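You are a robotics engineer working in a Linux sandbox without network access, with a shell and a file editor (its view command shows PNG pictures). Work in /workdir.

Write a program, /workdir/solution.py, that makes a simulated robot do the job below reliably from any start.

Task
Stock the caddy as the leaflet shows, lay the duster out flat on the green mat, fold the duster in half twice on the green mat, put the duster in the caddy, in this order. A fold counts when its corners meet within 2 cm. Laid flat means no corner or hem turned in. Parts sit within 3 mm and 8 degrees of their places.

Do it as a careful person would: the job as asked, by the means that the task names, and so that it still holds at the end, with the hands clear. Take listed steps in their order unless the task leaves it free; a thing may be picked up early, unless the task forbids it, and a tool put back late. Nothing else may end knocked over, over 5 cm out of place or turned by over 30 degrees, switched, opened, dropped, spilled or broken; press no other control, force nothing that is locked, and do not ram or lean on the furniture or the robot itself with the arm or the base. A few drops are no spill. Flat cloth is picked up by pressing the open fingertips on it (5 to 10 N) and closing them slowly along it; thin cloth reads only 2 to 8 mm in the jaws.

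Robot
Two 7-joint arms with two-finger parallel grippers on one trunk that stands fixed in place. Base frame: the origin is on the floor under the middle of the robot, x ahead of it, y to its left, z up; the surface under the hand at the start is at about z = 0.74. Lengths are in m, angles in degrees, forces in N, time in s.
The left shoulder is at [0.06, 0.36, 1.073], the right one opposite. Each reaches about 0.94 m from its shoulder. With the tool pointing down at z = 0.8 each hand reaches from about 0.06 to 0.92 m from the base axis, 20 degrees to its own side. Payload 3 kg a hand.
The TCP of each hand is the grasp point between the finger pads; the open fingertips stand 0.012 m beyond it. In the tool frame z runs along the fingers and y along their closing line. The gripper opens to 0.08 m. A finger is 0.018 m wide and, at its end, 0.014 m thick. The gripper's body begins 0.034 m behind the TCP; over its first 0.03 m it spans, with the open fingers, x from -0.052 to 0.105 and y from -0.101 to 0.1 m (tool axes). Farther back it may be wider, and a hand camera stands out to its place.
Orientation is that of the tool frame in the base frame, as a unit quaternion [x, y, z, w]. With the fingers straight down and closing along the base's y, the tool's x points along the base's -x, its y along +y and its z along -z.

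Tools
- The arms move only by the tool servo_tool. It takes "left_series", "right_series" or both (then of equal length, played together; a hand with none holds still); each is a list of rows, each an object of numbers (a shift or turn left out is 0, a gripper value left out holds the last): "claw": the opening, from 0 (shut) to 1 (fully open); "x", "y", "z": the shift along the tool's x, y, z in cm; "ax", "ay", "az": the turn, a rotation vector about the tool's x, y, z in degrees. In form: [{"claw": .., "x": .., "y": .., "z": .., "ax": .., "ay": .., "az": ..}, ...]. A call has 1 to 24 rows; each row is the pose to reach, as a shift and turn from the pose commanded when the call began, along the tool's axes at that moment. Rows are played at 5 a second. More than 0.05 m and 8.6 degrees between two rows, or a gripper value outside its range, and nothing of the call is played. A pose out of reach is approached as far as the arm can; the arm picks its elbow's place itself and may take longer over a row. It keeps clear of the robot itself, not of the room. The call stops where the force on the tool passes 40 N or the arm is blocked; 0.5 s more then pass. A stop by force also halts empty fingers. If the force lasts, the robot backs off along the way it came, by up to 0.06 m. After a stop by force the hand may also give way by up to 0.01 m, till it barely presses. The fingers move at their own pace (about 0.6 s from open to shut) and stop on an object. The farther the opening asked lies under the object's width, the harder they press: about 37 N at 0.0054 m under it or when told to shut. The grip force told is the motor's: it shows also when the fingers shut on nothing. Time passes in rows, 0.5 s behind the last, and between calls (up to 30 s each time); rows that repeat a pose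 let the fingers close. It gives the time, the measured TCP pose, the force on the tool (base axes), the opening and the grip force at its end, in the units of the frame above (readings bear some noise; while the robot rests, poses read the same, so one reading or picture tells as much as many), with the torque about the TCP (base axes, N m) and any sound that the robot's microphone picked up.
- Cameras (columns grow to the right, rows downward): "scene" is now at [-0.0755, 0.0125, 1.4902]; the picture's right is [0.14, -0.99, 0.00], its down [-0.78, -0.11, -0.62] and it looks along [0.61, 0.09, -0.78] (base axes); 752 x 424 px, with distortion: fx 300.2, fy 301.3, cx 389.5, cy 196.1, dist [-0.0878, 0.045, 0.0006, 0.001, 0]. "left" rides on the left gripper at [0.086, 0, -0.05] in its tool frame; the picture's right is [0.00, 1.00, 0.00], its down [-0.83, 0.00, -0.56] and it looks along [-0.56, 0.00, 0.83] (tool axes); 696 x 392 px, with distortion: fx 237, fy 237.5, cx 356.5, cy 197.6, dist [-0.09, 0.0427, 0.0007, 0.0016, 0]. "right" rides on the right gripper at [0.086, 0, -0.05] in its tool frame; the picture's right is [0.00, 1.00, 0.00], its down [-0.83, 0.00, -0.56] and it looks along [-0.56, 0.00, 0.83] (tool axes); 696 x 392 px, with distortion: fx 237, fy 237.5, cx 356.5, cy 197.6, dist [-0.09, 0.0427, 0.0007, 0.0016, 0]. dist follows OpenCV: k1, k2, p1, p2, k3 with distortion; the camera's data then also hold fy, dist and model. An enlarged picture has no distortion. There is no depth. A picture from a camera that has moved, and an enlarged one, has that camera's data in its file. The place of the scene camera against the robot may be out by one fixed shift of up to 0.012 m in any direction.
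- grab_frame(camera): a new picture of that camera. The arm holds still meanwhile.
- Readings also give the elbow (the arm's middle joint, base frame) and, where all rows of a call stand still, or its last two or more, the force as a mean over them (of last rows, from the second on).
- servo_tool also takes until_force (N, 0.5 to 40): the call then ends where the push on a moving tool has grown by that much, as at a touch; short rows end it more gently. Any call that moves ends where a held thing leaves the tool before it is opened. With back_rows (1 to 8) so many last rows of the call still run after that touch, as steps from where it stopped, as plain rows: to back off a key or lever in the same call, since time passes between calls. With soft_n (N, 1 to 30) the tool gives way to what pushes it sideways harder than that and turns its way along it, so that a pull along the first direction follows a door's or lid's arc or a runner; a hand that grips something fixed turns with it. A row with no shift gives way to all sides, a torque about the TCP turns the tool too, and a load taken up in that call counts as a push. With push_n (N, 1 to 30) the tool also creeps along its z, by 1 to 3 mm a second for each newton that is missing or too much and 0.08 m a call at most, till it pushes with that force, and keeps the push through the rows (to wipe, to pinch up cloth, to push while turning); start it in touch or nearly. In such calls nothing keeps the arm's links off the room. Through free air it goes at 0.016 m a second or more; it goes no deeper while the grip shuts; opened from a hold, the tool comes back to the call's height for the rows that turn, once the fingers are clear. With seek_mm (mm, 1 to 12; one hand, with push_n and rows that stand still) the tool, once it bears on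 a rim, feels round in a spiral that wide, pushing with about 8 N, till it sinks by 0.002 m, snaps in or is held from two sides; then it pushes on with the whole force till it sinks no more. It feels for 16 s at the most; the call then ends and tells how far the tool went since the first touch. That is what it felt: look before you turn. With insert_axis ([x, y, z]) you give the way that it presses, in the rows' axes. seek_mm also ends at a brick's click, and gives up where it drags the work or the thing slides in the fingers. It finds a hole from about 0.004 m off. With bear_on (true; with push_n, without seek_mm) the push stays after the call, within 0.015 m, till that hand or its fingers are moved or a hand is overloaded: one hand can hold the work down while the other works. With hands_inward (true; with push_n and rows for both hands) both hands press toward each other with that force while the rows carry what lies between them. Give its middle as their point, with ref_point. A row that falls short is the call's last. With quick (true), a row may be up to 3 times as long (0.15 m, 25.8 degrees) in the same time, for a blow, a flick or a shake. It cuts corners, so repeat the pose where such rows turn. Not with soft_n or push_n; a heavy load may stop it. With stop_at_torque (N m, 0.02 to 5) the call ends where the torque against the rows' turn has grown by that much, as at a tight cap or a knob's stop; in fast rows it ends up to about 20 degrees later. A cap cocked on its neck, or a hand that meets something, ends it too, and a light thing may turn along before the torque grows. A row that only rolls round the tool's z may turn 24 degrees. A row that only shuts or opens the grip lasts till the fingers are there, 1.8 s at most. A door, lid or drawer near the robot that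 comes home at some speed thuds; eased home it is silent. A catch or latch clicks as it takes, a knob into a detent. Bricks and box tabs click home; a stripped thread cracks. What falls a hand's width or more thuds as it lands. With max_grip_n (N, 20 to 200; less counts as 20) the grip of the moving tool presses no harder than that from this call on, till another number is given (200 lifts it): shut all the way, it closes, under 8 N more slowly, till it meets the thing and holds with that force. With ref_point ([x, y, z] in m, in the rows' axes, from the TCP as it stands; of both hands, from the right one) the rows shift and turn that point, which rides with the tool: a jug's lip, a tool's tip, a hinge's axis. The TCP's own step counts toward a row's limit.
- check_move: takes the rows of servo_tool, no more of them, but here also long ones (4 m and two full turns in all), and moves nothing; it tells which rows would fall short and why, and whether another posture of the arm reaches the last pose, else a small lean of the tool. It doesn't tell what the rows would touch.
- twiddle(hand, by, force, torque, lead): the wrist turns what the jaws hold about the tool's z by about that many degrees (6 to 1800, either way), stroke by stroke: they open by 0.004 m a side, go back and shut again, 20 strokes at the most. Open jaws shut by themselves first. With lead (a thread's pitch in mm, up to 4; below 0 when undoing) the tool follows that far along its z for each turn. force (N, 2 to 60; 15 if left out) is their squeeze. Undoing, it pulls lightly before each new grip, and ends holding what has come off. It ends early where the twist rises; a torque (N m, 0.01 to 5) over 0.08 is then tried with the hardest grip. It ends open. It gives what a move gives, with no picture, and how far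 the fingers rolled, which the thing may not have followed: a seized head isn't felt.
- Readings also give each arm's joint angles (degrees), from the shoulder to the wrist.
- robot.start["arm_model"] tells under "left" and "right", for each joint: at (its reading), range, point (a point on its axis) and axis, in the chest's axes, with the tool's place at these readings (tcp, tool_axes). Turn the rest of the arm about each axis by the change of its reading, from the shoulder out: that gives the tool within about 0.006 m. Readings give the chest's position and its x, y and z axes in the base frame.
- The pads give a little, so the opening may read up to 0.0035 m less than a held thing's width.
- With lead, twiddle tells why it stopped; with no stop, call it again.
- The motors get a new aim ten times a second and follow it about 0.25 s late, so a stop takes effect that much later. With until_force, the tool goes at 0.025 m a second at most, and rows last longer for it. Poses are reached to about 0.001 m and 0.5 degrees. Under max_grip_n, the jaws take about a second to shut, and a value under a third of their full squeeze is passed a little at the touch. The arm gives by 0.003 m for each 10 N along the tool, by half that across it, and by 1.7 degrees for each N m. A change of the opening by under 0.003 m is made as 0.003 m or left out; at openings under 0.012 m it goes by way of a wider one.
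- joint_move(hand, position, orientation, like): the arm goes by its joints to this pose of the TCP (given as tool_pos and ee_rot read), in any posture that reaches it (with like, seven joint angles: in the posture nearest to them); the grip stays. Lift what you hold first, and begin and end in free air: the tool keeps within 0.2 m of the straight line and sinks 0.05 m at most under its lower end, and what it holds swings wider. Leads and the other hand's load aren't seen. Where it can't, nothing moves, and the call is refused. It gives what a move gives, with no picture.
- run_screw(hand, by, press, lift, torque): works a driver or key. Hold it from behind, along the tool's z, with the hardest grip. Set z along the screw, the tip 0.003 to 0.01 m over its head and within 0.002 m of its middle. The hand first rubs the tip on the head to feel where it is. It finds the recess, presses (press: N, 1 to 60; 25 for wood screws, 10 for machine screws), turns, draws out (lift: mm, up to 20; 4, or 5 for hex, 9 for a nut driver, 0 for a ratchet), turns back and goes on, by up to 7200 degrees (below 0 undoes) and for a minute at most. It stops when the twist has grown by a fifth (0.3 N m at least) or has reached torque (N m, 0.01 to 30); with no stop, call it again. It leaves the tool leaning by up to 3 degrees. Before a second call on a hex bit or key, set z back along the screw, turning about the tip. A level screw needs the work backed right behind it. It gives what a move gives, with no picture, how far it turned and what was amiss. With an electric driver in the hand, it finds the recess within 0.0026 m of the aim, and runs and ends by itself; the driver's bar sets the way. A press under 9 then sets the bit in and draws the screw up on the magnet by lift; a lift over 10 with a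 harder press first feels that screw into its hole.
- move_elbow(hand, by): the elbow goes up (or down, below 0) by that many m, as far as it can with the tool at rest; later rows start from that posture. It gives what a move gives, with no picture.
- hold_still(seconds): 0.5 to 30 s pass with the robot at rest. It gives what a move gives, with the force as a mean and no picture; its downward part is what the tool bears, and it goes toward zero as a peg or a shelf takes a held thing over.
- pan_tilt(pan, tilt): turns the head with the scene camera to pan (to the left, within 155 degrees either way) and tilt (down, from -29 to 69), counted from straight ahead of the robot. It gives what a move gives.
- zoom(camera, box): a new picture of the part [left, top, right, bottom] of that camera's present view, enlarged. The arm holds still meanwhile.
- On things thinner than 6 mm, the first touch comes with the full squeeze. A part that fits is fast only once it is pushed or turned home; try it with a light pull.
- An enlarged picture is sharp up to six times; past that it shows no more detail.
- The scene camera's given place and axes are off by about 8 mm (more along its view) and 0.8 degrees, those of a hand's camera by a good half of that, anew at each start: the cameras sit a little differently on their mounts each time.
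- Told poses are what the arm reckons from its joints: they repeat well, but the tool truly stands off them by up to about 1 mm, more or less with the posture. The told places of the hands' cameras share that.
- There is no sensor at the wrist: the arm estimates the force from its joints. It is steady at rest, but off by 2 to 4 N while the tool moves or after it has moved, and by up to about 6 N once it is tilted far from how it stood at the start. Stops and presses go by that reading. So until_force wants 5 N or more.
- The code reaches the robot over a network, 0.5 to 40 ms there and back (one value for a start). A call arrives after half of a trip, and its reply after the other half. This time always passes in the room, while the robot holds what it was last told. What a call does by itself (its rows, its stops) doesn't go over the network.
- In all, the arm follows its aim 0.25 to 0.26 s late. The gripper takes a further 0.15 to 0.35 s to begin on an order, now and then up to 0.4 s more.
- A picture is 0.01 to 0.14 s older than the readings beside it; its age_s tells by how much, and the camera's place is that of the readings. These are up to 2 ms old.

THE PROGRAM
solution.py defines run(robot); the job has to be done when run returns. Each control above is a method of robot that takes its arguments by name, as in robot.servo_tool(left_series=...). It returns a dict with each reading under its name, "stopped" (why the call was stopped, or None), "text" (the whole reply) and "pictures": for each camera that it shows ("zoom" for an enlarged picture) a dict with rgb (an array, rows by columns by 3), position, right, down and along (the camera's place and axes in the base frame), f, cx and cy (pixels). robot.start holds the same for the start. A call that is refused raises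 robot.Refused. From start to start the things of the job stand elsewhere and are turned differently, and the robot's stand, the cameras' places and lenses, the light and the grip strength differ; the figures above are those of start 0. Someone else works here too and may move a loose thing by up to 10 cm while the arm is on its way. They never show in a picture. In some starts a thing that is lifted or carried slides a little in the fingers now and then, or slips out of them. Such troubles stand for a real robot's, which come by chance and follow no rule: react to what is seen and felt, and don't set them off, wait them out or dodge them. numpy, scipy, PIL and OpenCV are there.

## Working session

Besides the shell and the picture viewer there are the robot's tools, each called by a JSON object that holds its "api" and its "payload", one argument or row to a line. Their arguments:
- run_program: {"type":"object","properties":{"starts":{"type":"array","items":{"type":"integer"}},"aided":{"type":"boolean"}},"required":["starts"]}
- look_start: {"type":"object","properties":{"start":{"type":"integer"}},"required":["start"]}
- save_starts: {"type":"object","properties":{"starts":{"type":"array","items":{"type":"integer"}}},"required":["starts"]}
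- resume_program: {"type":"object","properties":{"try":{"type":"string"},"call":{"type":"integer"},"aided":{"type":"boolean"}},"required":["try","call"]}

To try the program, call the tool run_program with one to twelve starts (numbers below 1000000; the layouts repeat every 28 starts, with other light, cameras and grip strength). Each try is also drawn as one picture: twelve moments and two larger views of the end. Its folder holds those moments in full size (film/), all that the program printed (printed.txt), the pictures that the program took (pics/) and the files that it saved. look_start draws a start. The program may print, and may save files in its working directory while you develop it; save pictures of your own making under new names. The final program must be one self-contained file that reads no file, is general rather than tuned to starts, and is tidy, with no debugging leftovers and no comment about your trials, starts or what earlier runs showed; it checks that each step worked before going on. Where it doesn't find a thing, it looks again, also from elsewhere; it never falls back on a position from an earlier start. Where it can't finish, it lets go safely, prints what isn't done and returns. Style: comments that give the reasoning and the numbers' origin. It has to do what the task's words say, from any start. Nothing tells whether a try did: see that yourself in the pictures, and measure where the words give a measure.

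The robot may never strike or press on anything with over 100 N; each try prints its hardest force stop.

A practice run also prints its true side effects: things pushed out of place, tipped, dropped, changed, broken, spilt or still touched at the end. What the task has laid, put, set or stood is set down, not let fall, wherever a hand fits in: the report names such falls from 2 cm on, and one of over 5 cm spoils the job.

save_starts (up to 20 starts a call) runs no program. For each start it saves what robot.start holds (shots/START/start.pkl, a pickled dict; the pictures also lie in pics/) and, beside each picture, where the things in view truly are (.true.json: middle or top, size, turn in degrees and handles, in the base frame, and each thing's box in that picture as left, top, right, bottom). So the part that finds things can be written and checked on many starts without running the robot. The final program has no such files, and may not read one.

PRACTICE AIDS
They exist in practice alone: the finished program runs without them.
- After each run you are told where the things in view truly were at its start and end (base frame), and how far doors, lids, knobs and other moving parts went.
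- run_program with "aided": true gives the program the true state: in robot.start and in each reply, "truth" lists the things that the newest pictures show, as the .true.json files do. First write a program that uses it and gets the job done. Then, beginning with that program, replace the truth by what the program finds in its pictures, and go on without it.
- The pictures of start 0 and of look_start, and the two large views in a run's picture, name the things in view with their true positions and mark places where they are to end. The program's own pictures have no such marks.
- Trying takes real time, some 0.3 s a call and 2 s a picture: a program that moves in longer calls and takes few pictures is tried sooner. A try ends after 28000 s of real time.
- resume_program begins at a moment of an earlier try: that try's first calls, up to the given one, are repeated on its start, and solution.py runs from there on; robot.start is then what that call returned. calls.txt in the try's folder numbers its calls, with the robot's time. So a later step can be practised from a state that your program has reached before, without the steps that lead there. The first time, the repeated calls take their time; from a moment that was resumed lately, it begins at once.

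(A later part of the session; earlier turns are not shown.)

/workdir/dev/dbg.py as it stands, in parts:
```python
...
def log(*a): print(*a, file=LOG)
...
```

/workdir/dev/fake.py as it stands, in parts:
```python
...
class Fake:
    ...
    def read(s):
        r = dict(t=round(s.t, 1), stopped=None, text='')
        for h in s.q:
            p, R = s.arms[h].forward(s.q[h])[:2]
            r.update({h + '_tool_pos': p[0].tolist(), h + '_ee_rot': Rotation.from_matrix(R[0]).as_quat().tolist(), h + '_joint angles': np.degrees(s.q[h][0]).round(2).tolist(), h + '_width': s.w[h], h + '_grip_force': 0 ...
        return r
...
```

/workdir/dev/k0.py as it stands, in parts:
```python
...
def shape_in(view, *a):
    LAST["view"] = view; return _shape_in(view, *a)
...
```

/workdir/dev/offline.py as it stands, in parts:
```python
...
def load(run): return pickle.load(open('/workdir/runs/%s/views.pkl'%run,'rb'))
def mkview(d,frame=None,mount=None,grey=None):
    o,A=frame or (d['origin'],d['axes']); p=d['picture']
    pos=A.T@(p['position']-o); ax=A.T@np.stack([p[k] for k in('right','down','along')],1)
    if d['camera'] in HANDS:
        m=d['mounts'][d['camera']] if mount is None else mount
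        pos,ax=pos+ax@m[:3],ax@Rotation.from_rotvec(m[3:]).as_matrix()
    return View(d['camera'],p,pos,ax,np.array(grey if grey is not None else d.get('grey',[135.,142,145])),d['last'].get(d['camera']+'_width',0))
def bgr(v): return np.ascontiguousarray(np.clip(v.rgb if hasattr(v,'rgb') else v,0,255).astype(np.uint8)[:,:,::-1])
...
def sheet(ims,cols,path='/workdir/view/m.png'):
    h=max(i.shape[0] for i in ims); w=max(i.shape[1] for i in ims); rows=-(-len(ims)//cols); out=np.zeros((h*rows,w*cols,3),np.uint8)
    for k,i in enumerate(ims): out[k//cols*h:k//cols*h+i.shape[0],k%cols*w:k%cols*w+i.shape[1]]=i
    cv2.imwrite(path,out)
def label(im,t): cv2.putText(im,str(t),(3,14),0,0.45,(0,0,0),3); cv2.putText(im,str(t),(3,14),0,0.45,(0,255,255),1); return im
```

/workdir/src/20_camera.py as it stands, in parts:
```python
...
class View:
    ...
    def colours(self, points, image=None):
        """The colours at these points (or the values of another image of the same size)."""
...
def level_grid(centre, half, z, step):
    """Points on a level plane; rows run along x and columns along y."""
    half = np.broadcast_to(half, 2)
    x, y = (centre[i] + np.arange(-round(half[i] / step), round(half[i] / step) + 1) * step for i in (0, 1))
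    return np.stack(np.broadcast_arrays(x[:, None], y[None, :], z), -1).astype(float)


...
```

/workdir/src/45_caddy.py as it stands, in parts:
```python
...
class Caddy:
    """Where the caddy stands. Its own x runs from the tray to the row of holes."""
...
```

```bash
cd /workdir && nproc && for d in runs/07[5-9]_start* runs/080_start*; do if grep -q "RESULT stow" $d/log.txt 2>/dev/null; then echo "== $d $(grep VARIANT $d/log.txt | cut -c1-120)"; grep RESULT $d/log.txt | cut -c8-150; fi; done | tail -150
```

```text
2
fold2 gap 31 (18) (0,0,z3) (-11,-14,z21) (-11,3,z12) (-11,-2,z32) mid [-24. -67.]
fold2+skim gap 28 (24) (0,0,z2) (-15,-18,z13) (-11,-1,z8) (-12,-17,z20) mid [-25. -70.]
fold2+drag gap 29 (24) (0,0,z2) (-15,-18,z12) (-11,-2,z8) (-12,-20,z19) mid [-26. -71.]
stow gap 22 (11) (0,0,z7) (0,0,z17) (0,11,z16) (0,0,z29) mid [-28. 304.]
stow+skim gap 18 (12) (0,0,z7) (-1,-1,z15) (0,9,z12) (0,-2,z25) mid [-30. 304.]
stow+drag gap 21 (19) (0,0,z7) (-2,-2,z12) (0,6,z11) (1,-11,z22) mid [-31. 299.]
== runs/075_start20 VARIANT 0 moves=18, top3=0.095, tilt2=35, ops=[(0,True),(0.02,False)]
fold2 gap 64 (51) (0,0,z3) (-2,8,z3) (-1,9,z4) (28,43,z41) mid [  3. -60.]
fold2+skim gap 23 (22) (0,0,z3) (0,7,z4) (-3,-6,z3) (0,-15,z13) mid [  3. -73.]
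fold2+drag gap 33 (32) (0,0,z3) (-1,7,z3) (-1,-15,z3) (4,-24,z13) mid [  2. -78.]
stow gap 25 (25) (0,0,z7) (0,2,z8) (-7,0,z7) (10,-17,z12) mid [-30. 317.]
stow+skim gap 28 (28) (0,0,z7) (0,2,z8) (-8,-1,z7) (14,-18,z7) mid [-32. 315.]
stow+drag gap 36 (36) (0,0,z7) (0,2,z7) (-8,-2,z7) (14,-31,z7) mid [-29. 310.]
== runs/075_start23 VARIANT 0 moves=18, top3=0.095, tilt2=35, ops=[(0,True),(0.02,False)]
fold2 gap 41 (32) (0,0,z3) (1,2,z3) (2,0,z20) (8,31,z29) mid [ 24. -92.]
fold2+skim gap 21 (8) (0,0,z3) (0,-1,z3) (0,-4,z13) (3,-8,z22) mid [ 23. -94.]
fold2+drag gap 27 (19) (0,0,z3) (0,-2,z3) (0,-7,z11) (7,-17,z23) mid [ 23. -99.]
stow gap 29 (24) (0,0,z7) (-1,3,z7) (0,-8,z13) (8,-18,z24) mid [-30. 309.]
stow+skim gap 30 (25) (0,0,z7) (-1,3,z7) (0,-8,z13) (8,-19,z23) mid [-30. 311.]
stow+drag gap 32 (28) (0,0,z7) (-2,2,z7) (0,-9,z13) (8,-23,z21) mid [-29. 310.]
== runs/075_start9 VARIANT 1 moves=18, top3=0.095, tilt2=20, ops=[(0.02,False),(0,True)]
fold2 gap 47 (42) (0,0,z10) (0,-5,z18) (0,6,z13) (24,31,z38) mid [ -4. -49.]
fold2+drag gap 41 (34) (0,0,z10) (0,-6,z16) (0,4,z13) (21,23,z39) mid [ -4. -50.]
fold2+skim gap 22 (20) (0,0,z9) (-1,-8,z10) (-3,4,z8) (8,-10,z17) mid [ -4. -51.]
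stow gap 17 (14) (0,0,z13) (-2,-6,z14) (-5,2,z11) (4,-5,z21) mid [-28. 310.]
stow+drag gap 20 (16) (0,0,z13) (-1,-6,z13) (-5,0,z10) (5,-11,z21) mid [-29. 309.]
stow+skim gap 20 (17) (0,0,z12) (0,-4,z12) (-4,0,z9) (6,-11,z20) mid [-29. 309.]
== runs/079_start0 VARIANT 2 moves=20, hold2=0.028, bias2=-0.02, arch=HIGH, ops="skim turn_over stow"
fold2 gap 20 (16) (0,0,z12) (2,3,z17) (-1,7,z15) (-1,16,z25) area 0.265 [129, 128, 129, 129] [2, 2, 4, 2]
skim gap 12 (9) (0,0,z9) (1,1,z14) (0,6,z12) (-3,8,z18) area 0.265 [128, 128, 130, 129] [2, 1, 3, 2]
turn_over gap 8 (7) (0,0,z5) (-4,2,z3) (-2,4,z3) (-4,5,z3) area 0.263 [127, 129, 130, 128] [1, 6, 2, 2]
stow gap 15 (15) (0,0,z7) (-1,0,z6) (0,12,z7) (0,15,z7) area 0.270 [134, 124, 130, 130] [4, 4, 2, 0]
== runs/079_start11 VARIANT 2 moves=20, hold2=0.028, bias2=-0.02, arch=HIGH, ops="skim turn_over stow"
fold2 gap 16 (15) (0,0,z5) (-6,5,z6) (-3,-6,z14) (0,9,z18) area 0.270 [128, 127, 131, 135] [5, 6, 1, 2]
skim gap 14 (14) (0,0,z4) (-5,5,z4) (-3,-8,z9) (-4,2,z14) area 0.272 [130, 128, 130, 134] [5, 5, 1, 1]
turn_over gap 29 (29) (0,0,z15) (-5,2,z10) (9,-11,z3) (-8,11,z9) area 0.273 [132, 140, 129, 128] [2, 17, 3, 2]
stow gap 29 (29) (0,0,z16) (-9,14,z15) (3,-11,z10) (-11,8,z7) area 0.281 [133, 143, 130, 130] [4, 13, 1, 5]
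== runs/079_start14 VARIANT 1 moves=20, hold2=0.026, bias2=-0.03, arch=MID, ops="skim crimp skim turn_over stow"
fold2 gap 33 (30) (0,0,z5) (1,-4,z12) (-8,6,z19) (-3,26,z25) area 0.272 [139, 127, 128, 130] [1, 9, 2, 3]
skim gap 23 (16) (0,0,z6) (1,-3,z9) (-9,7,z15) (-4,12,z26) area 0.271 [140, 127, 126, 130] [2, 9, 2, 2]
crimp gap 33 (25) (0,0,z5) (0,-1,z11) (-8,8,z24) (-8,22,z28) area 0.269 [136, 121, 130, 135] [7, 8, 1, 1]
skim gap 25 (15) (0,0,z3) (1,-7,z3) (-9,-12,z17) (-11,-3,z25) area 0.267 [138, 116, 130, 136] [8, 1, 1, 2]
turn_over gap 22 (14) (0,0,z20) (-3,-3,z17) (-9,2,z3) (-10,7,z3) area 0.269 [135, 132, 126, 127] [9, 3, 0, 0]
stow gap 31 (26) (0,0,z25) (-10,4,z14) (-13,20,z8) (-11,1,z7) area 0.252 [138, 123, 129, 114] [5, 6, 3, 4]
== runs/079_start15 VARIANT 0 moves=20, hold2=0.026, bias2=-0.03, ops="skim turn_over crimp skim stow"
fold2 gap 54 (50) (0,0,z3) (2,14,z26) (-2,17,z41) (7,50,z21) area 0.258 [129, 123, 134, 123] [2, 3, 4, 1]
skim gap 12 (11) (0,0,z3) (-2,6,z9) (-4,-4,z14) (2,3,z14) area 0.268 [129, 123, 135, 132] [2, 3, 1, 10]
turn_over gap 17 (13) (0,0,z19) (-1,2,z10) (-7,-5,z4) (-1,6,z8) area 0.256 [131, 124, 128, 124] [6, 3, 3, 0]
crimp gap 28 (24) (0,0,z34) (-2,-8,z26) (-11,-11,z19) (10,0,z8) area 0.255 [134, 117, 129, 133] [19, 1, 1, 2]
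skim gap 32 (31) (0,0,z24) (0,0,z9) (-8,-4,z3) (8,23,z2) area 0.256 [135, 120, 128, 128] [16, 2, 2, 1]
stow gap 29 (25) (0,0,z23) (-2,0,z10) (-11,5,z7) (0,25,z8) area 0.259 [139, 122, 127, 119] [2, 9, 1, 0]
== runs/079_start2 VARIANT 1 moves=20, hold2=0.026, bias2=-0.03, arch=MID, ops="skim crimp skim turn_over stow"
fold2 gap 41 (30) (0,0,z3) (-6,16,z15) (-15,6,z22) (-12,28,z31) area 0.269 [139, 129, 129, 124] [2, 7, 2, 1]
skim gap 30 (22) (0,0,z3) (-9,14,z10) (-17,5,z14) (-18,14,z24) area 0.273 [139, 129, 129, 127] [3, 8, 1, 1]
crimp gap 36 (30) (0,0,z3) (-9,16,z11) (-8,6,z24) (-23,20,z24) area 0.267 [140, 129, 130, 123] [13, 9, 2, 1]
skim gap 32 (29) (0,0,z3) (-10,15,z8) (-10,2,z18) (-26,13,z18) area 0.270 [141, 129, 130, 124] [7, 10, 2, 1]
turn_over gap 55 (55) (0,0,z3) (-26,37,z11) (-31,26,z3) (-44,31,z3) area 0.258 [120, 132, 135, 124] [13, 18, 11, 6]
stow gap 53 (53) (0,0,z7) (-29,43,z11) (-34,29,z7) (-41,33,z7) area 0.265 [123, 138, 138, 121] [11, 16, 13, 5]
== runs/079_start20 VARIANT 1 moves=20, hold2=0.026, bias2=-0.03, arch=MID, ops="skim crimp skim turn_over stow"
fold2 gap 18 (13) (0,0,z4) (-3,2,z11) (-11,2,z12) (0,8,z20) area 0.274 [138, 131, 130, 130] [5, 13, 0, 2]
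skim gap 12 (12) (0,0,z4) (-4,1,z7) (-12,0,z7) (-2,4,z15) area 0.275 [139, 131, 129, 130] [5, 13, 0, 1]
crimp gap 14 (13) (0,0,z10) (9,-2,z19) (-4,0,z23) (1,6,z20) area 0.259 [129, 134, 131, 117] [2, 5, 3, 2]
skim gap 21 (20) (0,0,z8) (12,-4,z5) (-4,-15,z11) (-1,-7,z14) area 0.275 [135, 131, 132, 129] [5, 11, 2, 0]
turn_over gap 20 (20) (0,0,z22) (7,0,z6) (-8,-11,z9) (-4,3,z8) area 0.262 [137, 121, 125, 129] [11, 3, 2, 1]
stow gap 20 (18) (0,0,z25) (6,9,z10) (-11,3,z18) (-6,8,z13) area 0.253 [142, 117, 123, 123] [11, 5, 2, 0]
== runs/079_start23 VARIANT 0 moves=20, hold2=0.026, bias2=-0.03, ops="skim turn_over crimp skim stow"
fold2 gap 21 (16) (0,0,z3) (-2,-1,z5) (-13,-3,z9) (-2,8,z22) area 0.267 [136, 131, 127, 125] [1, 11, 1, 1]
skim gap 15 (14) (0,0,z3) (-2,0,z4) (-13,-3,z9) (-6,0,z16) area 0.270 [137, 132, 127, 126] [1, 12, 1, 1]
turn_over gap 14 (14) (0,0,z8) (-5,2,z7) (-14,-1,z4) (-12,1,z4) area 0.256 [134, 122, 123, 126] [9, 2, 1, 1]
crimp gap 21 (13) (0,0,z25) (-3,-5,z23) (-11,-6,z9) (-8,-3,z5) area 0.247 [137, 106, 127, 134] [20, 1, 1, 2]
skim gap 31 (24) (0,0,z21) (-4,0,z18) (-14,4,z3) (-12,21,z2) area 0.252 [135, 115, 127, 127] [14, 1, 1, 2]
stow gap 16 (13) (0,0,z20) (-8,10,z17) (-12,1,z9) (-7,0,z7) area 0.254 [135, 118, 129, 121] [8, 6, 1, 2]
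== runs/079_start3 VARIANT 2 moves=20, hold2=0.028, bias2=-0.02, arch=HIGH, ops="skim turn_over stow"
fold2 gap 27 (18) (0,0,z3) (8,-7,z5) (2,0,z4) (0,9,z25) area 0.264 [128, 127, 127, 131] [7, 2, 2, 0]
skim gap 17 (11) (0,0,z3) (7,-6,z5) (1,1,z4) (0,1,z18) area 0.263 [129, 126, 127, 132] [7, 2, 1, 0]
turn_over gap 28 (24) (0,0,z20) (0,-4,z5) (-8,5,z11) (-18,10,z3) area 0.276 [143, 135, 127, 126] [3, 18, 0, 3]
stow gap 26 (21) (0,0,z25) (0,-7,z9) (-7,0,z15) (-18,2,z7) area 0.284 [146, 132, 130, 129] [2, 13, 2, 3]
== runs/079_start5 VARIANT 2 moves=20, hold2=0.028, bias2=-0.02, arch=HIGH, ops="skim turn_over stow"
fold2 gap 25 (12) (0,0,z3) (0,3,z6) (-4,9,z14) (1,12,z25) area 0.265 [129, 127, 131, 127] [1, 2, 4, 1]
skim gap 18 (10) (0,0,z3) (0,3,z6) (-4,8,z11) (-1,9,z18) area 0.266 [129, 128, 132, 126] [1, 2, 6, 1]
turn_over gap 11 (11) (0,0,z11) (-5,9,z11) (-8,1,z7) (-8,1,z3) area 0.251 [128, 118, 130, 125] [3, 3, 1, 1]
stow gap 31 (30) (0,0,z10) (-9,23,z15) (-12,9,z10) (-11,-6,z7) area 0.255 [125, 127, 127, 122] [4, 3, 1, 2]
== runs/079_start7 VARIANT 0 moves=20, hold2=0.026, bias2=-0.03, ops="skim turn_over crimp skim stow"
fold2 gap 32 (19) (0,0,z5) (-9,-8,z6) (2,2,z7) (-6,10,z32) area 0.268 [127, 129, 134, 129] [1, 1, 8, 1]
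skim gap 21 (18) (0,0,z4) (-9,-8,z6) (0,6,z6) (-6,-10,z17) area 0.262 [129, 127, 127, 129] [1, 2, 3, 2]
turn_over gap 30 (30) (0,0,z11) (-20,8,z5) (-4,30,z11) (-12,10,z4) area 0.263 [127, 124, 126, 142] [3, 12, 6, 5]
crimp gap 31 (30) (0,0,z15) (-24,2,z3) (-10,29,z9) (-17,1,z3) area 0.249 [129, 110, 126, 137] [7, 1, 4, 2]
skim gap 36 (36) (0,0,z7) (-26,5,z3) (-13,34,z9) (-20,6,z3) area 0.253 [129, 115, 126, 136] [5, 1, 3, 2]
stow gap 54 (54) (0,0,z19) (-40,19,z10) (-29,45,z15) (-34,15,z7) area 0.258 [130, 123, 128, 127] [5, 17, 5, 3]
== runs/079_start9 VARIANT 0 moves=20, hold2=0.026, bias2=-0.03, ops="skim turn_over crimp skim stow"
fold2 gap 32 (24) (0,0,z3) (-2,-1,z4) (-15,6,z5) (-8,21,z25) area 0.273 [142, 129, 129, 125] [5, 9, 1, 2]
skim gap 24 (16) (0,0,z3) (-2,-1,z3) (-15,5,z4) (-11,10,z22) area 0.274 [142, 131, 129, 125] [4, 9, 1, 2]
turn_over gap 20 (15) (0,0,z17) (-6,1,z11) (-15,-3,z9) (-15,0,z3) area 0.258 [137, 124, 124, 123] [8, 3, 1, 2]
crimp gap 36 (18) (0,0,z35) (-4,-8,z27) (-8,-15,z3) (-11,-11,z3) area 0.253 [141, 110, 126, 134] [21, 1, 1, 1]
skim gap 28 (11) (0,0,z29) (-2,-3,z21) (-11,2,z3) (-2,4,z3) area 0.257 [139, 118, 126, 128] [16, 1, 1, 0]
stow gap 22 (20) (0,0,z26) (-9,11,z18) (-15,2,z15) (-12,-9,z11) area 0.258 [139, 124, 125, 122] [10, 4, 1, 2]
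== runs/080_start10 VARIANT 2 after2=[("skim",),("press",0.028,0.006)], hold3=0.028, after3=[("skim",),("press",0.028,0.006)]
fold2 gap 29 (20) (0,0,z3) (-14,-13,z3) (3,-17,z3) (-9,-12,z27) area 0.262 [131, 137, 130, 119] [2, 11, 1, 3]
  skim gap 36 (34) (0,0,z3) (-14,-14,z3) (2,-16,z3) (-8,-33,z15) area 0.274 [128, 131, 131, 134] [5, 3, 1, 3]
  press[0.028, 0.006] gap 34 (33) (0,0,z3) (-14,-14,z3) (1,-14,z5) (-8,-31,z11) area 0.276 [128, 132, 131, 135] [6, 4, 1, 3]
stow gap 32 (32) (0,0,z6) (0,-7,z7) (11,-30,z7) (-2,-13,z21) area 0.300 [131, 142, 132, 148] [10, 8, 2, 6]
  skim gap 32 (32) (0,0,z6) (0,-7,z7) (11,-30,z7) (-2,-14,z18) area 0.300 [132, 142, 131, 147] [11, 8, 1, 5]
  press[0.028, 0.006] gap 31 (31) (0,0,z6) (0,-7,z7) (10,-30,z7) (-2,-15,z15) area 0.300 [134, 141, 130, 148] [13, 8, 1, 4]
NOT NEAT (0.125, 0.01) area 0.300 [134. 141. 130. 148.]
== runs/080_start12 VARIANT 0 after2=[("skim",),("press",0.004,0)], after3=[("skim",),("press",0.004,0)]
NOT NEAT (0.25,) area 0.542 [124. 267. 135. 262.]
fold2 gap 22 (21) (0,0,z3) (0,-17,z4) (2,-4,z19) (18,-9,z5) area 0.271 [125, 136, 144, 121] [6, 1, 12, 2]
  skim gap 23 (20) (0,0,z3) (0,-17,z4) (0,-4,z19) (17,-10,z4) area 0.270 [128, 134, 143, 122] [6, 2, 11, 3]
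  press[0.004, 0] gap 27 (27) (0,0,z3) (0,-17,z3) (5,-3,z16) (17,-20,z4) area 0.273 [130, 136, 142, 121] [7, 5, 11, 3]
NOT NEAT (0.125,) area 0.273 [130. 136. 142. 121.]
stow gap 24 (24) (0,0,z7) (0,-19,z7) (5,-1,z21) (14,-18,z10) area 0.263 [133, 136, 136, 116] [6, 6, 13, 1]
  skim gap 24 (24) (0,0,z7) (0,-19,z7) (3,-2,z23) (14,-18,z10) area 0.264 [133, 138, 136, 116] [5, 6, 14, 1]
  press[0.004, 0] gap 25 (25) (0,0,z7) (0,-19,z7) (6,0,z16) (15,-19,z10) area 0.268 [135, 138, 136, 117] [5, 7, 13, 1]
== runs/080_start14 VARIANT 1 after2=[("skim",),("press",0.024,0)], hold3=0.024, after3=[("skim",),("press",0.024,0)]
fold2 gap 19 (12) (0,0,z3) (0,5,z3) (-6,-4,z7) (-3,-2,z20) area 0.271 [131, 135, 131, 127] [2, 7, 1, 3]
  skim gap 14 (14) (0,0,z3) (0,5,z4) (-7,-7,z4) (-5,-5,z12) area 0.273 [131, 134, 130, 128] [1, 7, 1, 3]
  press[0.024, 0] gap 15 (15) (0,0,z3) (0,5,z4) (-6,-8,z5) (-5,-5,z10) area 0.273 [131, 134, 130, 128] [1, 7, 1, 3]
stow gap 41 (41) (0,0,z7) (1,15,z7) (11,-24,z10) (13,-20,z14) area 0.286 [145, 129, 129, 136] [16, 3, 2, 2]
  skim gap 41 (41) (0,0,z7) (1,15,z7) (11,-24,z10) (13,-20,z14) area 0.288 [147, 130, 128, 137] [17, 3, 1, 0]
  press[0.024, 0] gap 41 (41) (0,0,z7) (0,15,z7) (11,-24,z9) (13,-21,z13) area 0.288 [145, 129, 129, 137] [15, 2, 2, 1]
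== runs/080_start16 VARIANT 0 after2=[("skim",),("press",0.004,0)], after3=[("skim",),("press",0.004,0)]
fold2 gap 14 (8) (0,0,z3) (0,2,z3) (0,5,z4) (0,8,z15) area 0.265 [130, 129, 128, 127] [0, 2, 3, 1]
  skim gap 10 (8) (0,0,z3) (0,2,z3) (-2,4,z4) (-1,7,z10) area 0.265 [130, 129, 128, 127] [1, 2, 4, 1]
  press[0.004, 0] gap 8 (8) (0,0,z3) (0,2,z3) (-2,4,z3) (-1,7,z7) area 0.264 [130, 129, 128, 127] [1, 2, 4, 1]
stow gap 18 (18) (0,0,z8) (7,-3,z8) (-2,7,z8) (-5,11,z12) area 0.269 [134, 131, 126, 127] [1, 7, 1, 2]
  skim gap 18 (18) (0,0,z8) (7,-3,z8) (-2,7,z8) (-5,11,z12) area 0.272 [134, 132, 126, 128] [1, 7, 1, 3]
  press[0.004, 0] gap 18 (18) (0,0,z7) (7,-3,z8) (-2,7,z7) (-5,11,z11) area 0.272 [134, 132, 127, 128] [1, 7, 0, 3]
== runs/080_start21 VARIANT 2 after2=[("skim",),("press",0.028,0.006)], hold3=0.028, after3=[("skim",),("press",0.028,0.006)]
fold2 gap 21 (14) (0,0,z3) (-2,2,z7) (-2,4,z14) (-2,14,z19) area 0.265 [131, 128, 130, 126] [2, 4, 4, 0]
  skim gap 17 (12) (0,0,z3) (-2,2,z6) (-2,4,z14) (-3,11,z15) area 0.266 [131, 128, 130, 126] [2, 4, 3, 1]
  press[0.028, 0.006] gap 15 (13) (0,0,z3) (-1,3,z5) (-2,5,z11) (-1,13,z9) area 0.266 [132, 128, 130, 126] [2, 5, 3, 1]
stow gap 13 (11) (0,0,z7) (0,0,z9) (-3,6,z16) (-2,10,z15) area 0.272 [133, 131, 131, 129] [2, 6, 4, 3]
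  skim gap 13 (11) (0,0,z7) (0,0,z9) (-3,6,z16) (-2,10,z15) area 0.272 [133, 131, 129, 129] [2, 6, 3, 2]
  press[0.028, 0.006] gap 13 (12) (0,0,z7) (0,0,z9) (-4,5,z14) (-1,11,z13) area 0.272 [133, 131, 130, 129] [2, 6, 3, 2]
== runs/080_start25 VARIANT 1 after2=[("skim",),("press",0.024,0)], hold3=0.024, after3=[("skim",),("press",0.024,0)]
fold2 gap 26 (10) (0,0,z3) (0,-3,z12) (-4,0,z22) (-5,6,z28) area 0.270 [135, 129, 129, 128] [4, 7, 1, 3]
  skim gap 18 (7) (0,0,z3) (0,-3,z9) (-5,0,z18) (-7,0,z20) area 0.271 [136, 128, 129, 128] [2, 7, 1, 2]
  press[0.024, 0] gap 14 (7) (0,0,z3) (0,-2,z7) (-6,0,z14) (-7,1,z15) area 0.271 [136, 129, 129, 128] [2, 7, 1, 2]
stow gap 19 (15) (0,0,z7) (0,-1,z13) (-4,1,z20) (-10,9,z20) area 0.279 [142, 128, 127, 131] [5, 3, 1, 3]
  skim gap 18 (14) (0,0,z7) (0,-1,z13) (-4,1,z20) (-10,8,z20) area 0.279 [141, 130, 127, 131] [6, 3, 0, 3]
  press[0.024, 0] gap 18 (14) (0,0,z7) (0,-1,z12) (-4,1,z19) (-10,8,z20) area 0.280 [142, 130, 127, 131] [6, 3, 0, 3]
== runs/080_start8 VARIANT 0 after2=[("skim",),("press",0.004,0)], after3=[("skim",),("press",0.004,0)]
NOT NEAT (0.25,) area 0.527 [128. 253. 128. 266.]
fold2 gap 195 (195) (0,0,z3) (0,17,z14) (10,8,z15) (-31,193,z4) area 0.368 [148, 143, 136, 223] [7, 21, 5, 3]
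  skim gap 195 (195) (0,0,z3) (0,16,z14) (11,6,z13) (-31,193,z4) area 0.363 [148, 136, 140, 221] [7, 21, 9, 3]
  press[0.004, 0] gap 195 (195) (0,0,z3) (1,19,z11) (10,6,z10) (-31,193,z4) area 0.364 [148, 137, 139, 221] [8, 20, 8, 2]
NOT NEAT (0.125,) area 0.364 [148. 137. 139. 221.]
NOT NEAT (0.125, 0.004) area 0.364 [148. 137. 139. 221.]
stow gap 142 (140) (0,0,z29) (9,4,z27) (12,-11,z32) (31,127,z8) area 0.351 [139, 160, 126, 182] [3, 14, 7, 5]
NOT NEAT (0.125, 0.004) area 0.351 [139. 160. 126. 182.]
```

```bash
cd /workdir && for d in runs/07[4-9]_start* runs/080_start*; do if grep -q "stow gap" $d/log.txt 2>/dev/null; then echo "== $d"; awk '/stow gap/{print prevr; print pl; print pin; print lg; print; exit} /RESULT/{prevr=$0} /pinch/{pin=$0} /plan fold/{pl=$0} /let go/{lg=$0}' $d/log.txt | cut -c1-130; fi; done | tail -120
```

```text
== runs/075_start23
RESULT fold2+drag gap 27 (19) (0,0,z3) (0,-2,z3) (0,-7,z11) (7,-17,z23) mid [ 23. -99.]
        plan fold [([-0.1, -1.0], 0.0, -0.9), ([0.1, 1.0], 0.1, -5.4)]
        pinch left True w 7.0 z 16.3 F [-1.  2.  4.] open 42
        let go  [('left', 6.7, [-31.0, 344.0, 30.0])]
RESULT stow gap 29 (24) (0,0,z7) (-1,3,z7) (0,-8,z13) (8,-18,z24) mid [-30. 309.]
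== runs/075_start9
RESULT fold2+skim gap 22 (20) (0,0,z9) (-1,-8,z10) (-3,4,z8) (8,-10,z17) mid [ -4. -51.]
        plan fold [([-0.2, -1.0], 1.0, -0.8), ([0.2, 1.0], 0.1, -5.4)]
        pinch left True w 2.7 z 16.2 F [-3.  3.  7.] open 42
        let go  [('left', 2.7, [-30.0, 350.0, 28.0])]
RESULT stow gap 17 (14) (0,0,z13) (-2,-6,z14) (-5,2,z11) (4,-5,z21) mid [-28. 310.]
== runs/079_start0
RESULT turn_over gap 8 (7) (0,0,z5) (-4,2,z3) (-2,4,z3) (-4,5,z3) area 0.263 [127, 129, 130, 128] [1, 6, 2, 2]
        plan fold [(9, [0.0, 1.0], 0.0, -0.9), (6, [0.5, 0.9], 0.0, -0.8), (10, [0.0, 1.0], 0.0, -0.7)]
        pinch left True w 10.2 z 15.9 F [-2.  1.  2.] open 42
        let go  [('left', 9.9, [-30.0, 350.0, 28.0])]
RESULT stow gap 15 (15) (0,0,z7) (-1,0,z6) (0,12,z7) (0,15,z7) area 0.270 [134, 124, 130, 130] [4, 4, 2, 0]
== runs/079_start11
RESULT turn_over gap 29 (29) (0,0,z15) (-5,2,z10) (9,-11,z3) (-8,11,z9) area 0.273 [132, 140, 129, 128] [2, 17, 3, 2]
        plan fold [(12, [-0.5, 0.9], 0.0, -0.2), (9, [0.0, 1.0], 0.0, -0.2), (6, [0.5, 0.9], 0.0, -0.1)]
        pinch left True w 3.0 z 16.0 F [1. 2. 4.] open 42
        let go  [('left', 3.0, [-30.0, 347.0, 29.0])]
RESULT stow gap 29 (29) (0,0,z16) (-9,14,z15) (3,-11,z10) (-11,8,z7) area 0.281 [133, 143, 130, 130] [4, 13, 1, 5]
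== runs/079_start14
RESULT turn_over gap 22 (14) (0,0,z20) (-3,-3,z17) (-9,2,z3) (-10,7,z3) area 0.269 [135, 132, 126, 127] [9, 3, 0, 0]
        plan fold [(12, [-0.5, 0.9], 0.0, -0.2), (9, [0.0, 1.0], 0.0, -0.2), (6, [0.5, 0.9], 0.0, -0.1)]
        pinch left True w 3.4 z 16.3 F [ 1. -0.  6.] open 42
        let go  [('left', 3.4, [-31.0, 351.0, 28.0])]
RESULT stow gap 31 (26) (0,0,z25) (-10,4,z14) (-13,20,z8) (-11,1,z7) area 0.252 [138, 123, 129, 114] [5, 6, 3, 4]
== runs/079_start15
RESULT skim gap 32 (31) (0,0,z24) (0,0,z9) (-8,-4,z3) (8,23,z2) area 0.256 [135, 120, 128, 128] [16, 2, 2, 1]
        plan fold [(0, [0.0, 1.0], 0.0, 0.0)]
        pinch left True w 7.1 z 16.9 F [ 0. -2.  5.] open 42
        let go  [('left', 6.3, [-28.0, 352.0, 28.0])]
RESULT stow gap 29 (25) (0,0,z23) (-2,0,z10) (-11,5,z7) (0,25,z8) area 0.259 [139, 122, 127, 119] [2, 9, 1, 0]
== runs/079_start2
RESULT turn_over gap 55 (55) (0,0,z3) (-26,37,z11) (-31,26,z3) (-44,31,z3) area 0.258 [120, 132, 135, 124] [13, 18, 11, 6]
        plan fold [(12, [-0.5, 0.9], 0.0, -0.2), (9, [0.0, 1.0], 0.0, -0.2), (6, [0.5, 0.9], 0.0, -0.0)]
        pinch left True w 8.7 z 16.6 F [-2.  1.  7.] open 42
        let go  [('left', 3.6, [-30.0, 343.0, 28.0])]
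RESULT stow gap 53 (53) (0,0,z7) (-29,43,z11) (-34,29,z7) (-41,33,z7) area 0.265 [123, 138, 138, 121] [11, 16, 13, 5]
== runs/079_start20
RESULT turn_over gap 20 (20) (0,0,z22) (7,0,z6) (-8,-11,z9) (-4,3,z8) area 0.262 [137, 121, 125, 129] [11, 3, 2, 1]
        plan fold [(12, [-0.5, 0.9], 0.0, -0.2), (9, [0.0, 1.0], 0.0, -0.1), (6, [0.5, 0.9], 0.0, -0.1)]
        pinch left True w 2.9 z 16.4 F [0. 0. 9.] open 42
        let go  [('left', 2.7, [-30.0, 344.0, 28.0])]
RESULT stow gap 20 (18) (0,0,z25) (6,9,z10) (-11,3,z18) (-6,8,z13) area 0.253 [142, 117, 123, 123] [11, 5, 2, 0]
== runs/079_start23
RESULT skim gap 31 (24) (0,0,z21) (-4,0,z18) (-14,4,z3) (-12,21,z2) area 0.252 [135, 115, 127, 127] [14, 1, 1, 2]
        plan fold [(0, [-0.5, 0.9], 0.0, 0.0)]
        pinch left True w 8.6 z 16.2 F [-1.  2.  6.] open 42
        let go  [('left', 4.4, [-30.0, 344.0, 27.0])]
RESULT stow gap 16 (13) (0,0,z20) (-8,10,z17) (-12,1,z9) (-7,0,z7) area 0.254 [135, 118, 129, 121] [8, 6, 1, 2]
== runs/079_start3
RESULT turn_over gap 28 (24) (0,0,z20) (0,-4,z5) (-8,5,z11) (-18,10,z3) area 0.276 [143, 135, 127, 126] [3, 18, 0, 3]
        plan fold [(12, [-0.5, 0.9], 0.0, -0.2), (9, [0.0, 1.0], 0.0, -0.1), (6, [0.5, 0.9], 0.0, -0.1)]
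        pinch left True w 7.7 z 16.4 F [-2.  2.  6.] open 42
        let go  [('left', 3.0, [-29.0, 349.0, 28.0])]
RESULT stow gap 26 (21) (0,0,z25) (0,-7,z9) (-7,0,z15) (-18,2,z7) area 0.284 [146, 132, 130, 129] [2, 13, 2, 3]
== runs/079_start5
RESULT turn_over gap 11 (11) (0,0,z11) (-5,9,z11) (-8,1,z7) (-8,1,z3) area 0.251 [128, 118, 130, 125] [3, 3, 1, 1]
        plan fold [(9, [0.0, 1.0], 0.0, -0.9), (6, [0.5, 0.9], 0.0, -0.8), (10, [0.0, 1.0], 0.0, -0.7)]
        pinch left True w 11.6 z 16.4 F [0. 1. 4.] open 42
        let go  [('left', 11.2, [-31.0, 341.0, 28.0])]
RESULT stow gap 31 (30) (0,0,z10) (-9,23,z15) (-12,9,z10) (-11,-6,z7) area 0.255 [125, 127, 127, 122] [4, 3, 1, 2]
== runs/079_start7
RESULT skim gap 36 (36) (0,0,z7) (-26,5,z3) (-13,34,z9) (-20,6,z3) area 0.253 [129, 115, 126, 136] [5, 1, 3, 2]
        plan fold [(0, [0.0, 1.0], 0.0, 0.0)]
        pinch left True w 7.5 z 16.6 F [-1. -2.  4.] open 42
        let go  [('left', 6.7, [-31.0, 344.0, 28.0])]
RESULT stow gap 54 (54) (0,0,z19) (-40,19,z10) (-29,45,z15) (-34,15,z7) area 0.258 [130, 123, 128, 127] [5, 17, 5, 3]
== runs/079_start9
RESULT skim gap 28 (11) (0,0,z29) (-2,-3,z21) (-11,2,z3) (-2,4,z3) area 0.257 [139, 118, 126, 128] [16, 1, 1, 0]
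        plan fold [(0, [-0.5, 0.9], 0.0, 0.0)]
        pinch left True w 3.4 z 16.5 F [0. 1. 4.] open 42
        let go  [('left', 3.4, [-30.0, 351.0, 28.0])]
RESULT stow gap 22 (20) (0,0,z26) (-9,11,z18) (-15,2,z15) (-12,-9,z11) area 0.258 [139, 124, 125, 122] [10, 4, 1, 2]
== runs/080_start10
RESULT   press[0.028, 0.006] gap 34 (33) (0,0,z3) (-14,-14,z3) (1,-14,z5) (-8,-31,z11) area 0.276 [128, 132, 131, 135] [6, 4, 1, 3
        plan fold [(1, [-0.0, 1.0], 2.5, -2.0), (0, [-1.0, -0.0], 2.5, 0.9)]
        pinch left True w 9.5 z 16.7 F [1. 1. 4.] open 36
        let go  [('left', 8.0, [-30.0, 361.0, 29.0])]
RESULT stow gap 32 (32) (0,0,z6) (0,-7,z7) (11,-30,z7) (-2,-13,z21) area 0.300 [131, 142, 132, 148] [10, 8, 2, 6]
== runs/080_start12
RESULT NOT NEAT (0.125,) area 0.273 [130. 136. 142. 121.]
        plan fold [(1, [0.1, 1.0], 0.8, -1.9), (0, [1.0, 0.0], 0.8, -0.0)]
        pinch left True w 3.0 z 16.4 F [2. 2. 4.] open 42
        let go  [('left', 3.0, [-27.0, 352.0, 29.0])]
RESULT stow gap 24 (24) (0,0,z7) (0,-19,z7) (5,-1,z21) (14,-18,z10) area 0.263 [133, 136, 136, 116] [6, 6, 13, 1]
== runs/080_start14
RESULT   press[0.024, 0] gap 15 (15) (0,0,z3) (0,5,z4) (-6,-8,z5) (-5,-5,z10) area 0.273 [131, 134, 130, 128] [1, 7, 1, 3]
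        plan fold [(1, [-0.0, 1.0], 4.4, -2.0), (0, [-1.0, -0.0], 4.4, 0.9)]
        pinch left True w 7.2 z 16.3 F [ 1. -1.  4.] open 32
        let go  [('left', 5.4, [-29.0, 363.0, 29.0])]
RESULT stow gap 41 (41) (0,0,z7) (1,15,z7) (11,-24,z10) (13,-20,z14) area 0.286 [145, 129, 129, 136] [16, 3, 2, 2]
== runs/080_start16
RESULT   press[0.004, 0] gap 8 (8) (0,0,z3) (0,2,z3) (-2,4,z3) (-1,7,z7) area 0.264 [130, 129, 128, 127] [1, 2, 4, 1]
        plan fold [(0, [-1.0, -0.0], 0.8, 0.2), (1, [-0.0, 1.0], 0.8, 2.0)]
        pinch left True w 3.4 z 16.4 F [-2.  1.  5.] open 42
        let go  [('left', 3.2, [-30.0, 355.0, 29.0])]
RESULT stow gap 18 (18) (0,0,z8) (7,-3,z8) (-2,7,z8) (-5,11,z12) area 0.269 [134, 131, 126, 127] [1, 7, 1, 2]
== runs/080_start21
RESULT   press[0.028, 0.006] gap 15 (13) (0,0,z3) (-1,3,z5) (-2,5,z11) (-1,13,z9) area 0.266 [132, 128, 130, 126] [2, 5, 3, 1]
        plan fold [(1, [-0.0, 1.0], 2.5, -1.9), (0, [1.0, 0.0], 2.5, 0.0)]
        pinch left True w 10.8 z 17.1 F [-1.  1.  4.] open 36
        let go  [('left', 8.6, [-33.0, 359.0, 29.0])]
RESULT stow gap 13 (11) (0,0,z7) (0,0,z9) (-3,6,z16) (-2,10,z15) area 0.272 [133, 131, 131, 129] [2, 6, 4, 3]
== runs/080_start25
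RESULT   press[0.024, 0] gap 14 (7) (0,0,z3) (0,-2,z7) (-6,0,z14) (-7,1,z15) area 0.271 [136, 129, 129, 128] [2, 7, 1, 2]
        plan fold [(1, [-0.1, 1.0], 4.4, -2.0), (0, [-1.0, 0.0], 4.4, 0.9)]
        pinch left True w 8.7 z 16.6 F [ 1. -2.  5.] open 32
        let go  [('left', 8.4, [-32.0, 363.0, 29.0])]
RESULT stow gap 19 (15) (0,0,z7) (0,-1,z13) (-4,1,z20) (-10,9,z20) area 0.279 [142, 128, 127, 131] [5, 3, 1, 3]
== runs/080_start8
RESULT NOT NEAT (0.125, 0.004) area 0.364 [148. 137. 139. 221.]
        plan fold [(1, [-0.6, 0.8], 0.8, -2.0), (0, [-1.0, 0.3], 0.8, 1.0)]
        pinch left True w 1.9 z 15.9 F [ 1. -2. -0.] open 42
        let go  [('left', 1.9, [-30.0, 352.0, 28.0])]
RESULT stow gap 142 (140) (0,0,z29) (9,4,z27) (12,-11,z32) (31,127,z8) area 0.351 [139, 160, 126, 182] [3, 14, 7, 5]
```

```bash
cd /workdir && cat dev/cv.py dev/offline.py
```

```text
exec(open('/workdir/dev/offline.py').read())
import re,glob
ims=[]
for name in sys.argv[1:]:
    L=open('/workdir/runs/%s/log.txt'%name).read(); k=L[:L.index('\nFLAT')].count('LOOK area')-1
    d=[d for d in load(name) if 'held' in d][k]; v=mkview(d)
    t=[t for t in d['truth'] if t['name']=='duster'][0]; K=(np.array(t['own_corners'])-d['origin'])@d['axes']
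    sh=shape_in(v,Caddy([0.01,0.306],0),K.mean(0)[:2],0.2,0.001)
    for i,k in enumerate(K):
        j=np.argmin(np.linalg.norm(sh.corners-k[:2],axis=1)); c=sh.corners[j]; out=unit(c-sh.middle); A=spin(heading(out)-45); W=200; h=0.035
        g=level_grid([0,0],h,0.004,2*h/W)[:W,:W]; cen=c-0.022*out
        im=bgr(v.colours(g@A.T+at(cen,0))[0][::-1,::-1]).copy()
        px=lambda p:(lambda q:(int((h-q[1])/(2*h)*W),int((h-q[0])/(2*h)*W)))((p[:2]-cen)@A[:2,:2])
        cv2.circle(im,px(k),3,(255,0,0),-1); cv2.circle(im,px(c),3,(0,0,255),-1)
        ims.append(label(im,'%s c%d z%d s%d in%d'%(name[1:3]+'_'+name[9:],i,1000*k[2],1000*sh.shortfalls[j],1000*(c-k[:2])@out)))
sheet(ims,8)
import sys,pickle,os; sys.path[:0]=['/workdir','/workdir/dev']
os.chdir('/tmp'); import solution as S; os.chdir('/workdir')
import numpy as np, cv2
from solution import *
def truth_frame(n):
    import json,glob
    for f in glob.glob('/workdir/shots/%d/pics/*.true.json'%(n%28)):
        for t in json.load(open(f))['things']:
            if t['name']=='green mat': return np.array(t['top'])-[0,0,0.002], spin(t['yaw']-90)
def load(run): return pickle.load(open('/workdir/runs/%s/views.pkl'%run,'rb'))
def mkview(d,frame=None,mount=None,grey=None):
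    o,A=frame or (d['origin'],d['axes']); p=d['picture']
    pos=A.T@(p['position']-o); ax=A.T@np.stack([p[k] for k in('right','down','along')],1)
    if d['camera'] in HANDS:
        m=d['mounts'][d['camera']] if mount is None else mount
        pos,ax=pos+ax@m[:3],ax@Rotation.from_rotvec(m[3:]).as_matrix()
    return View(d['camera'],p,pos,ax,np.array(grey if grey is not None else d.get('grey',[135.,142,145])),d['last'].get(d['camera']+'_width',0))
def bgr(v): return np.ascontiguousarray(np.clip(v.rgb if hasattr(v,'rgb') else v,0,255).astype(np.uint8)[:,:,::-1])
def dots(im,v,P,col=(0,0,255),r=1,k=1):
    for u in v.pixels(np.reshape(P,(-1,3)))[0]:
        if abs(u).max()<5000: cv2.circle(im,(int((u[0]+.5)*k*16-8),int((u[1]+.5)*k*16-8)),r*16,col,-1,cv2.LINE_AA,4)
def sheet(ims,cols,path='/workdir/view/m.png'):
    h=max(i.shape[0] for i in ims); w=max(i.shape[1] for i in ims); rows=-(-len(ims)//cols); out=np.zeros((h*rows,w*cols,3),np.uint8)
    for k,i in enumerate(ims): out[k//cols*h:k//cols*h+i.shape[0],k%cols*w:k%cols*w+i.shape[1]]=i
    cv2.imwrite(path,out)
def label(im,t): cv2.putText(im,str(t),(3,14),0,0.45,(0,0,0),3); cv2.putText(im,str(t),(3,14),0,0.45,(0,255,255),1); return im
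```

```bash
cd /workdir && cat > dev/ov.py <<'EOF'
exec(open('/workdir/dev/offline.py').read())
ims=[]
for name in sys.argv[1:]:
    L=open('/workdir/runs/%s/log.txt'%name).read(); k=L[:L.index('RESULT stow')].count('LOOK area')-1
    D=[d for d in load(name) if 'held' in d]
    for d in (D[k-1],D[k]):
        v=mkview(d); t=[t for t in d['truth'] if t['name']=='duster'][0]; K=(np.array(t['own_corners'])-d['origin'])@d['axes']
        W=400;h=0.09; sh=shape_in(v,Caddy([0.01,0.306],0),K.mean(0)[:2],0.2,0.001); cen=sh.middle
        g=level_grid(cen,h,K[:,2].min()+0.003,2*h/W)[:W,:W]
        rgb=v.colours(g)[0][::-1,::-1]; gr=rgb.sum(-1); m=np.median(gr[150:250,150:250]); im=bgr(np.repeat(((gr/m-1)*400+150)[...,None],3,2)).copy()
        px=lambda p:(lambda q:(int((h-q[1])/(2*h)*W),int((h-q[0])/(2*h)*W)))((p[:2]-cen))
        for kk in K: cv2.circle(im,px(kk),2,(0,0,255),-1)
        ims.append(label(im,name))
sheet(ims,4)
EOF
python3 dev/ov.py 080_start16 080_start14 080_start10 080_start21 080_start25 080_start12
```

```text
(no output)
```

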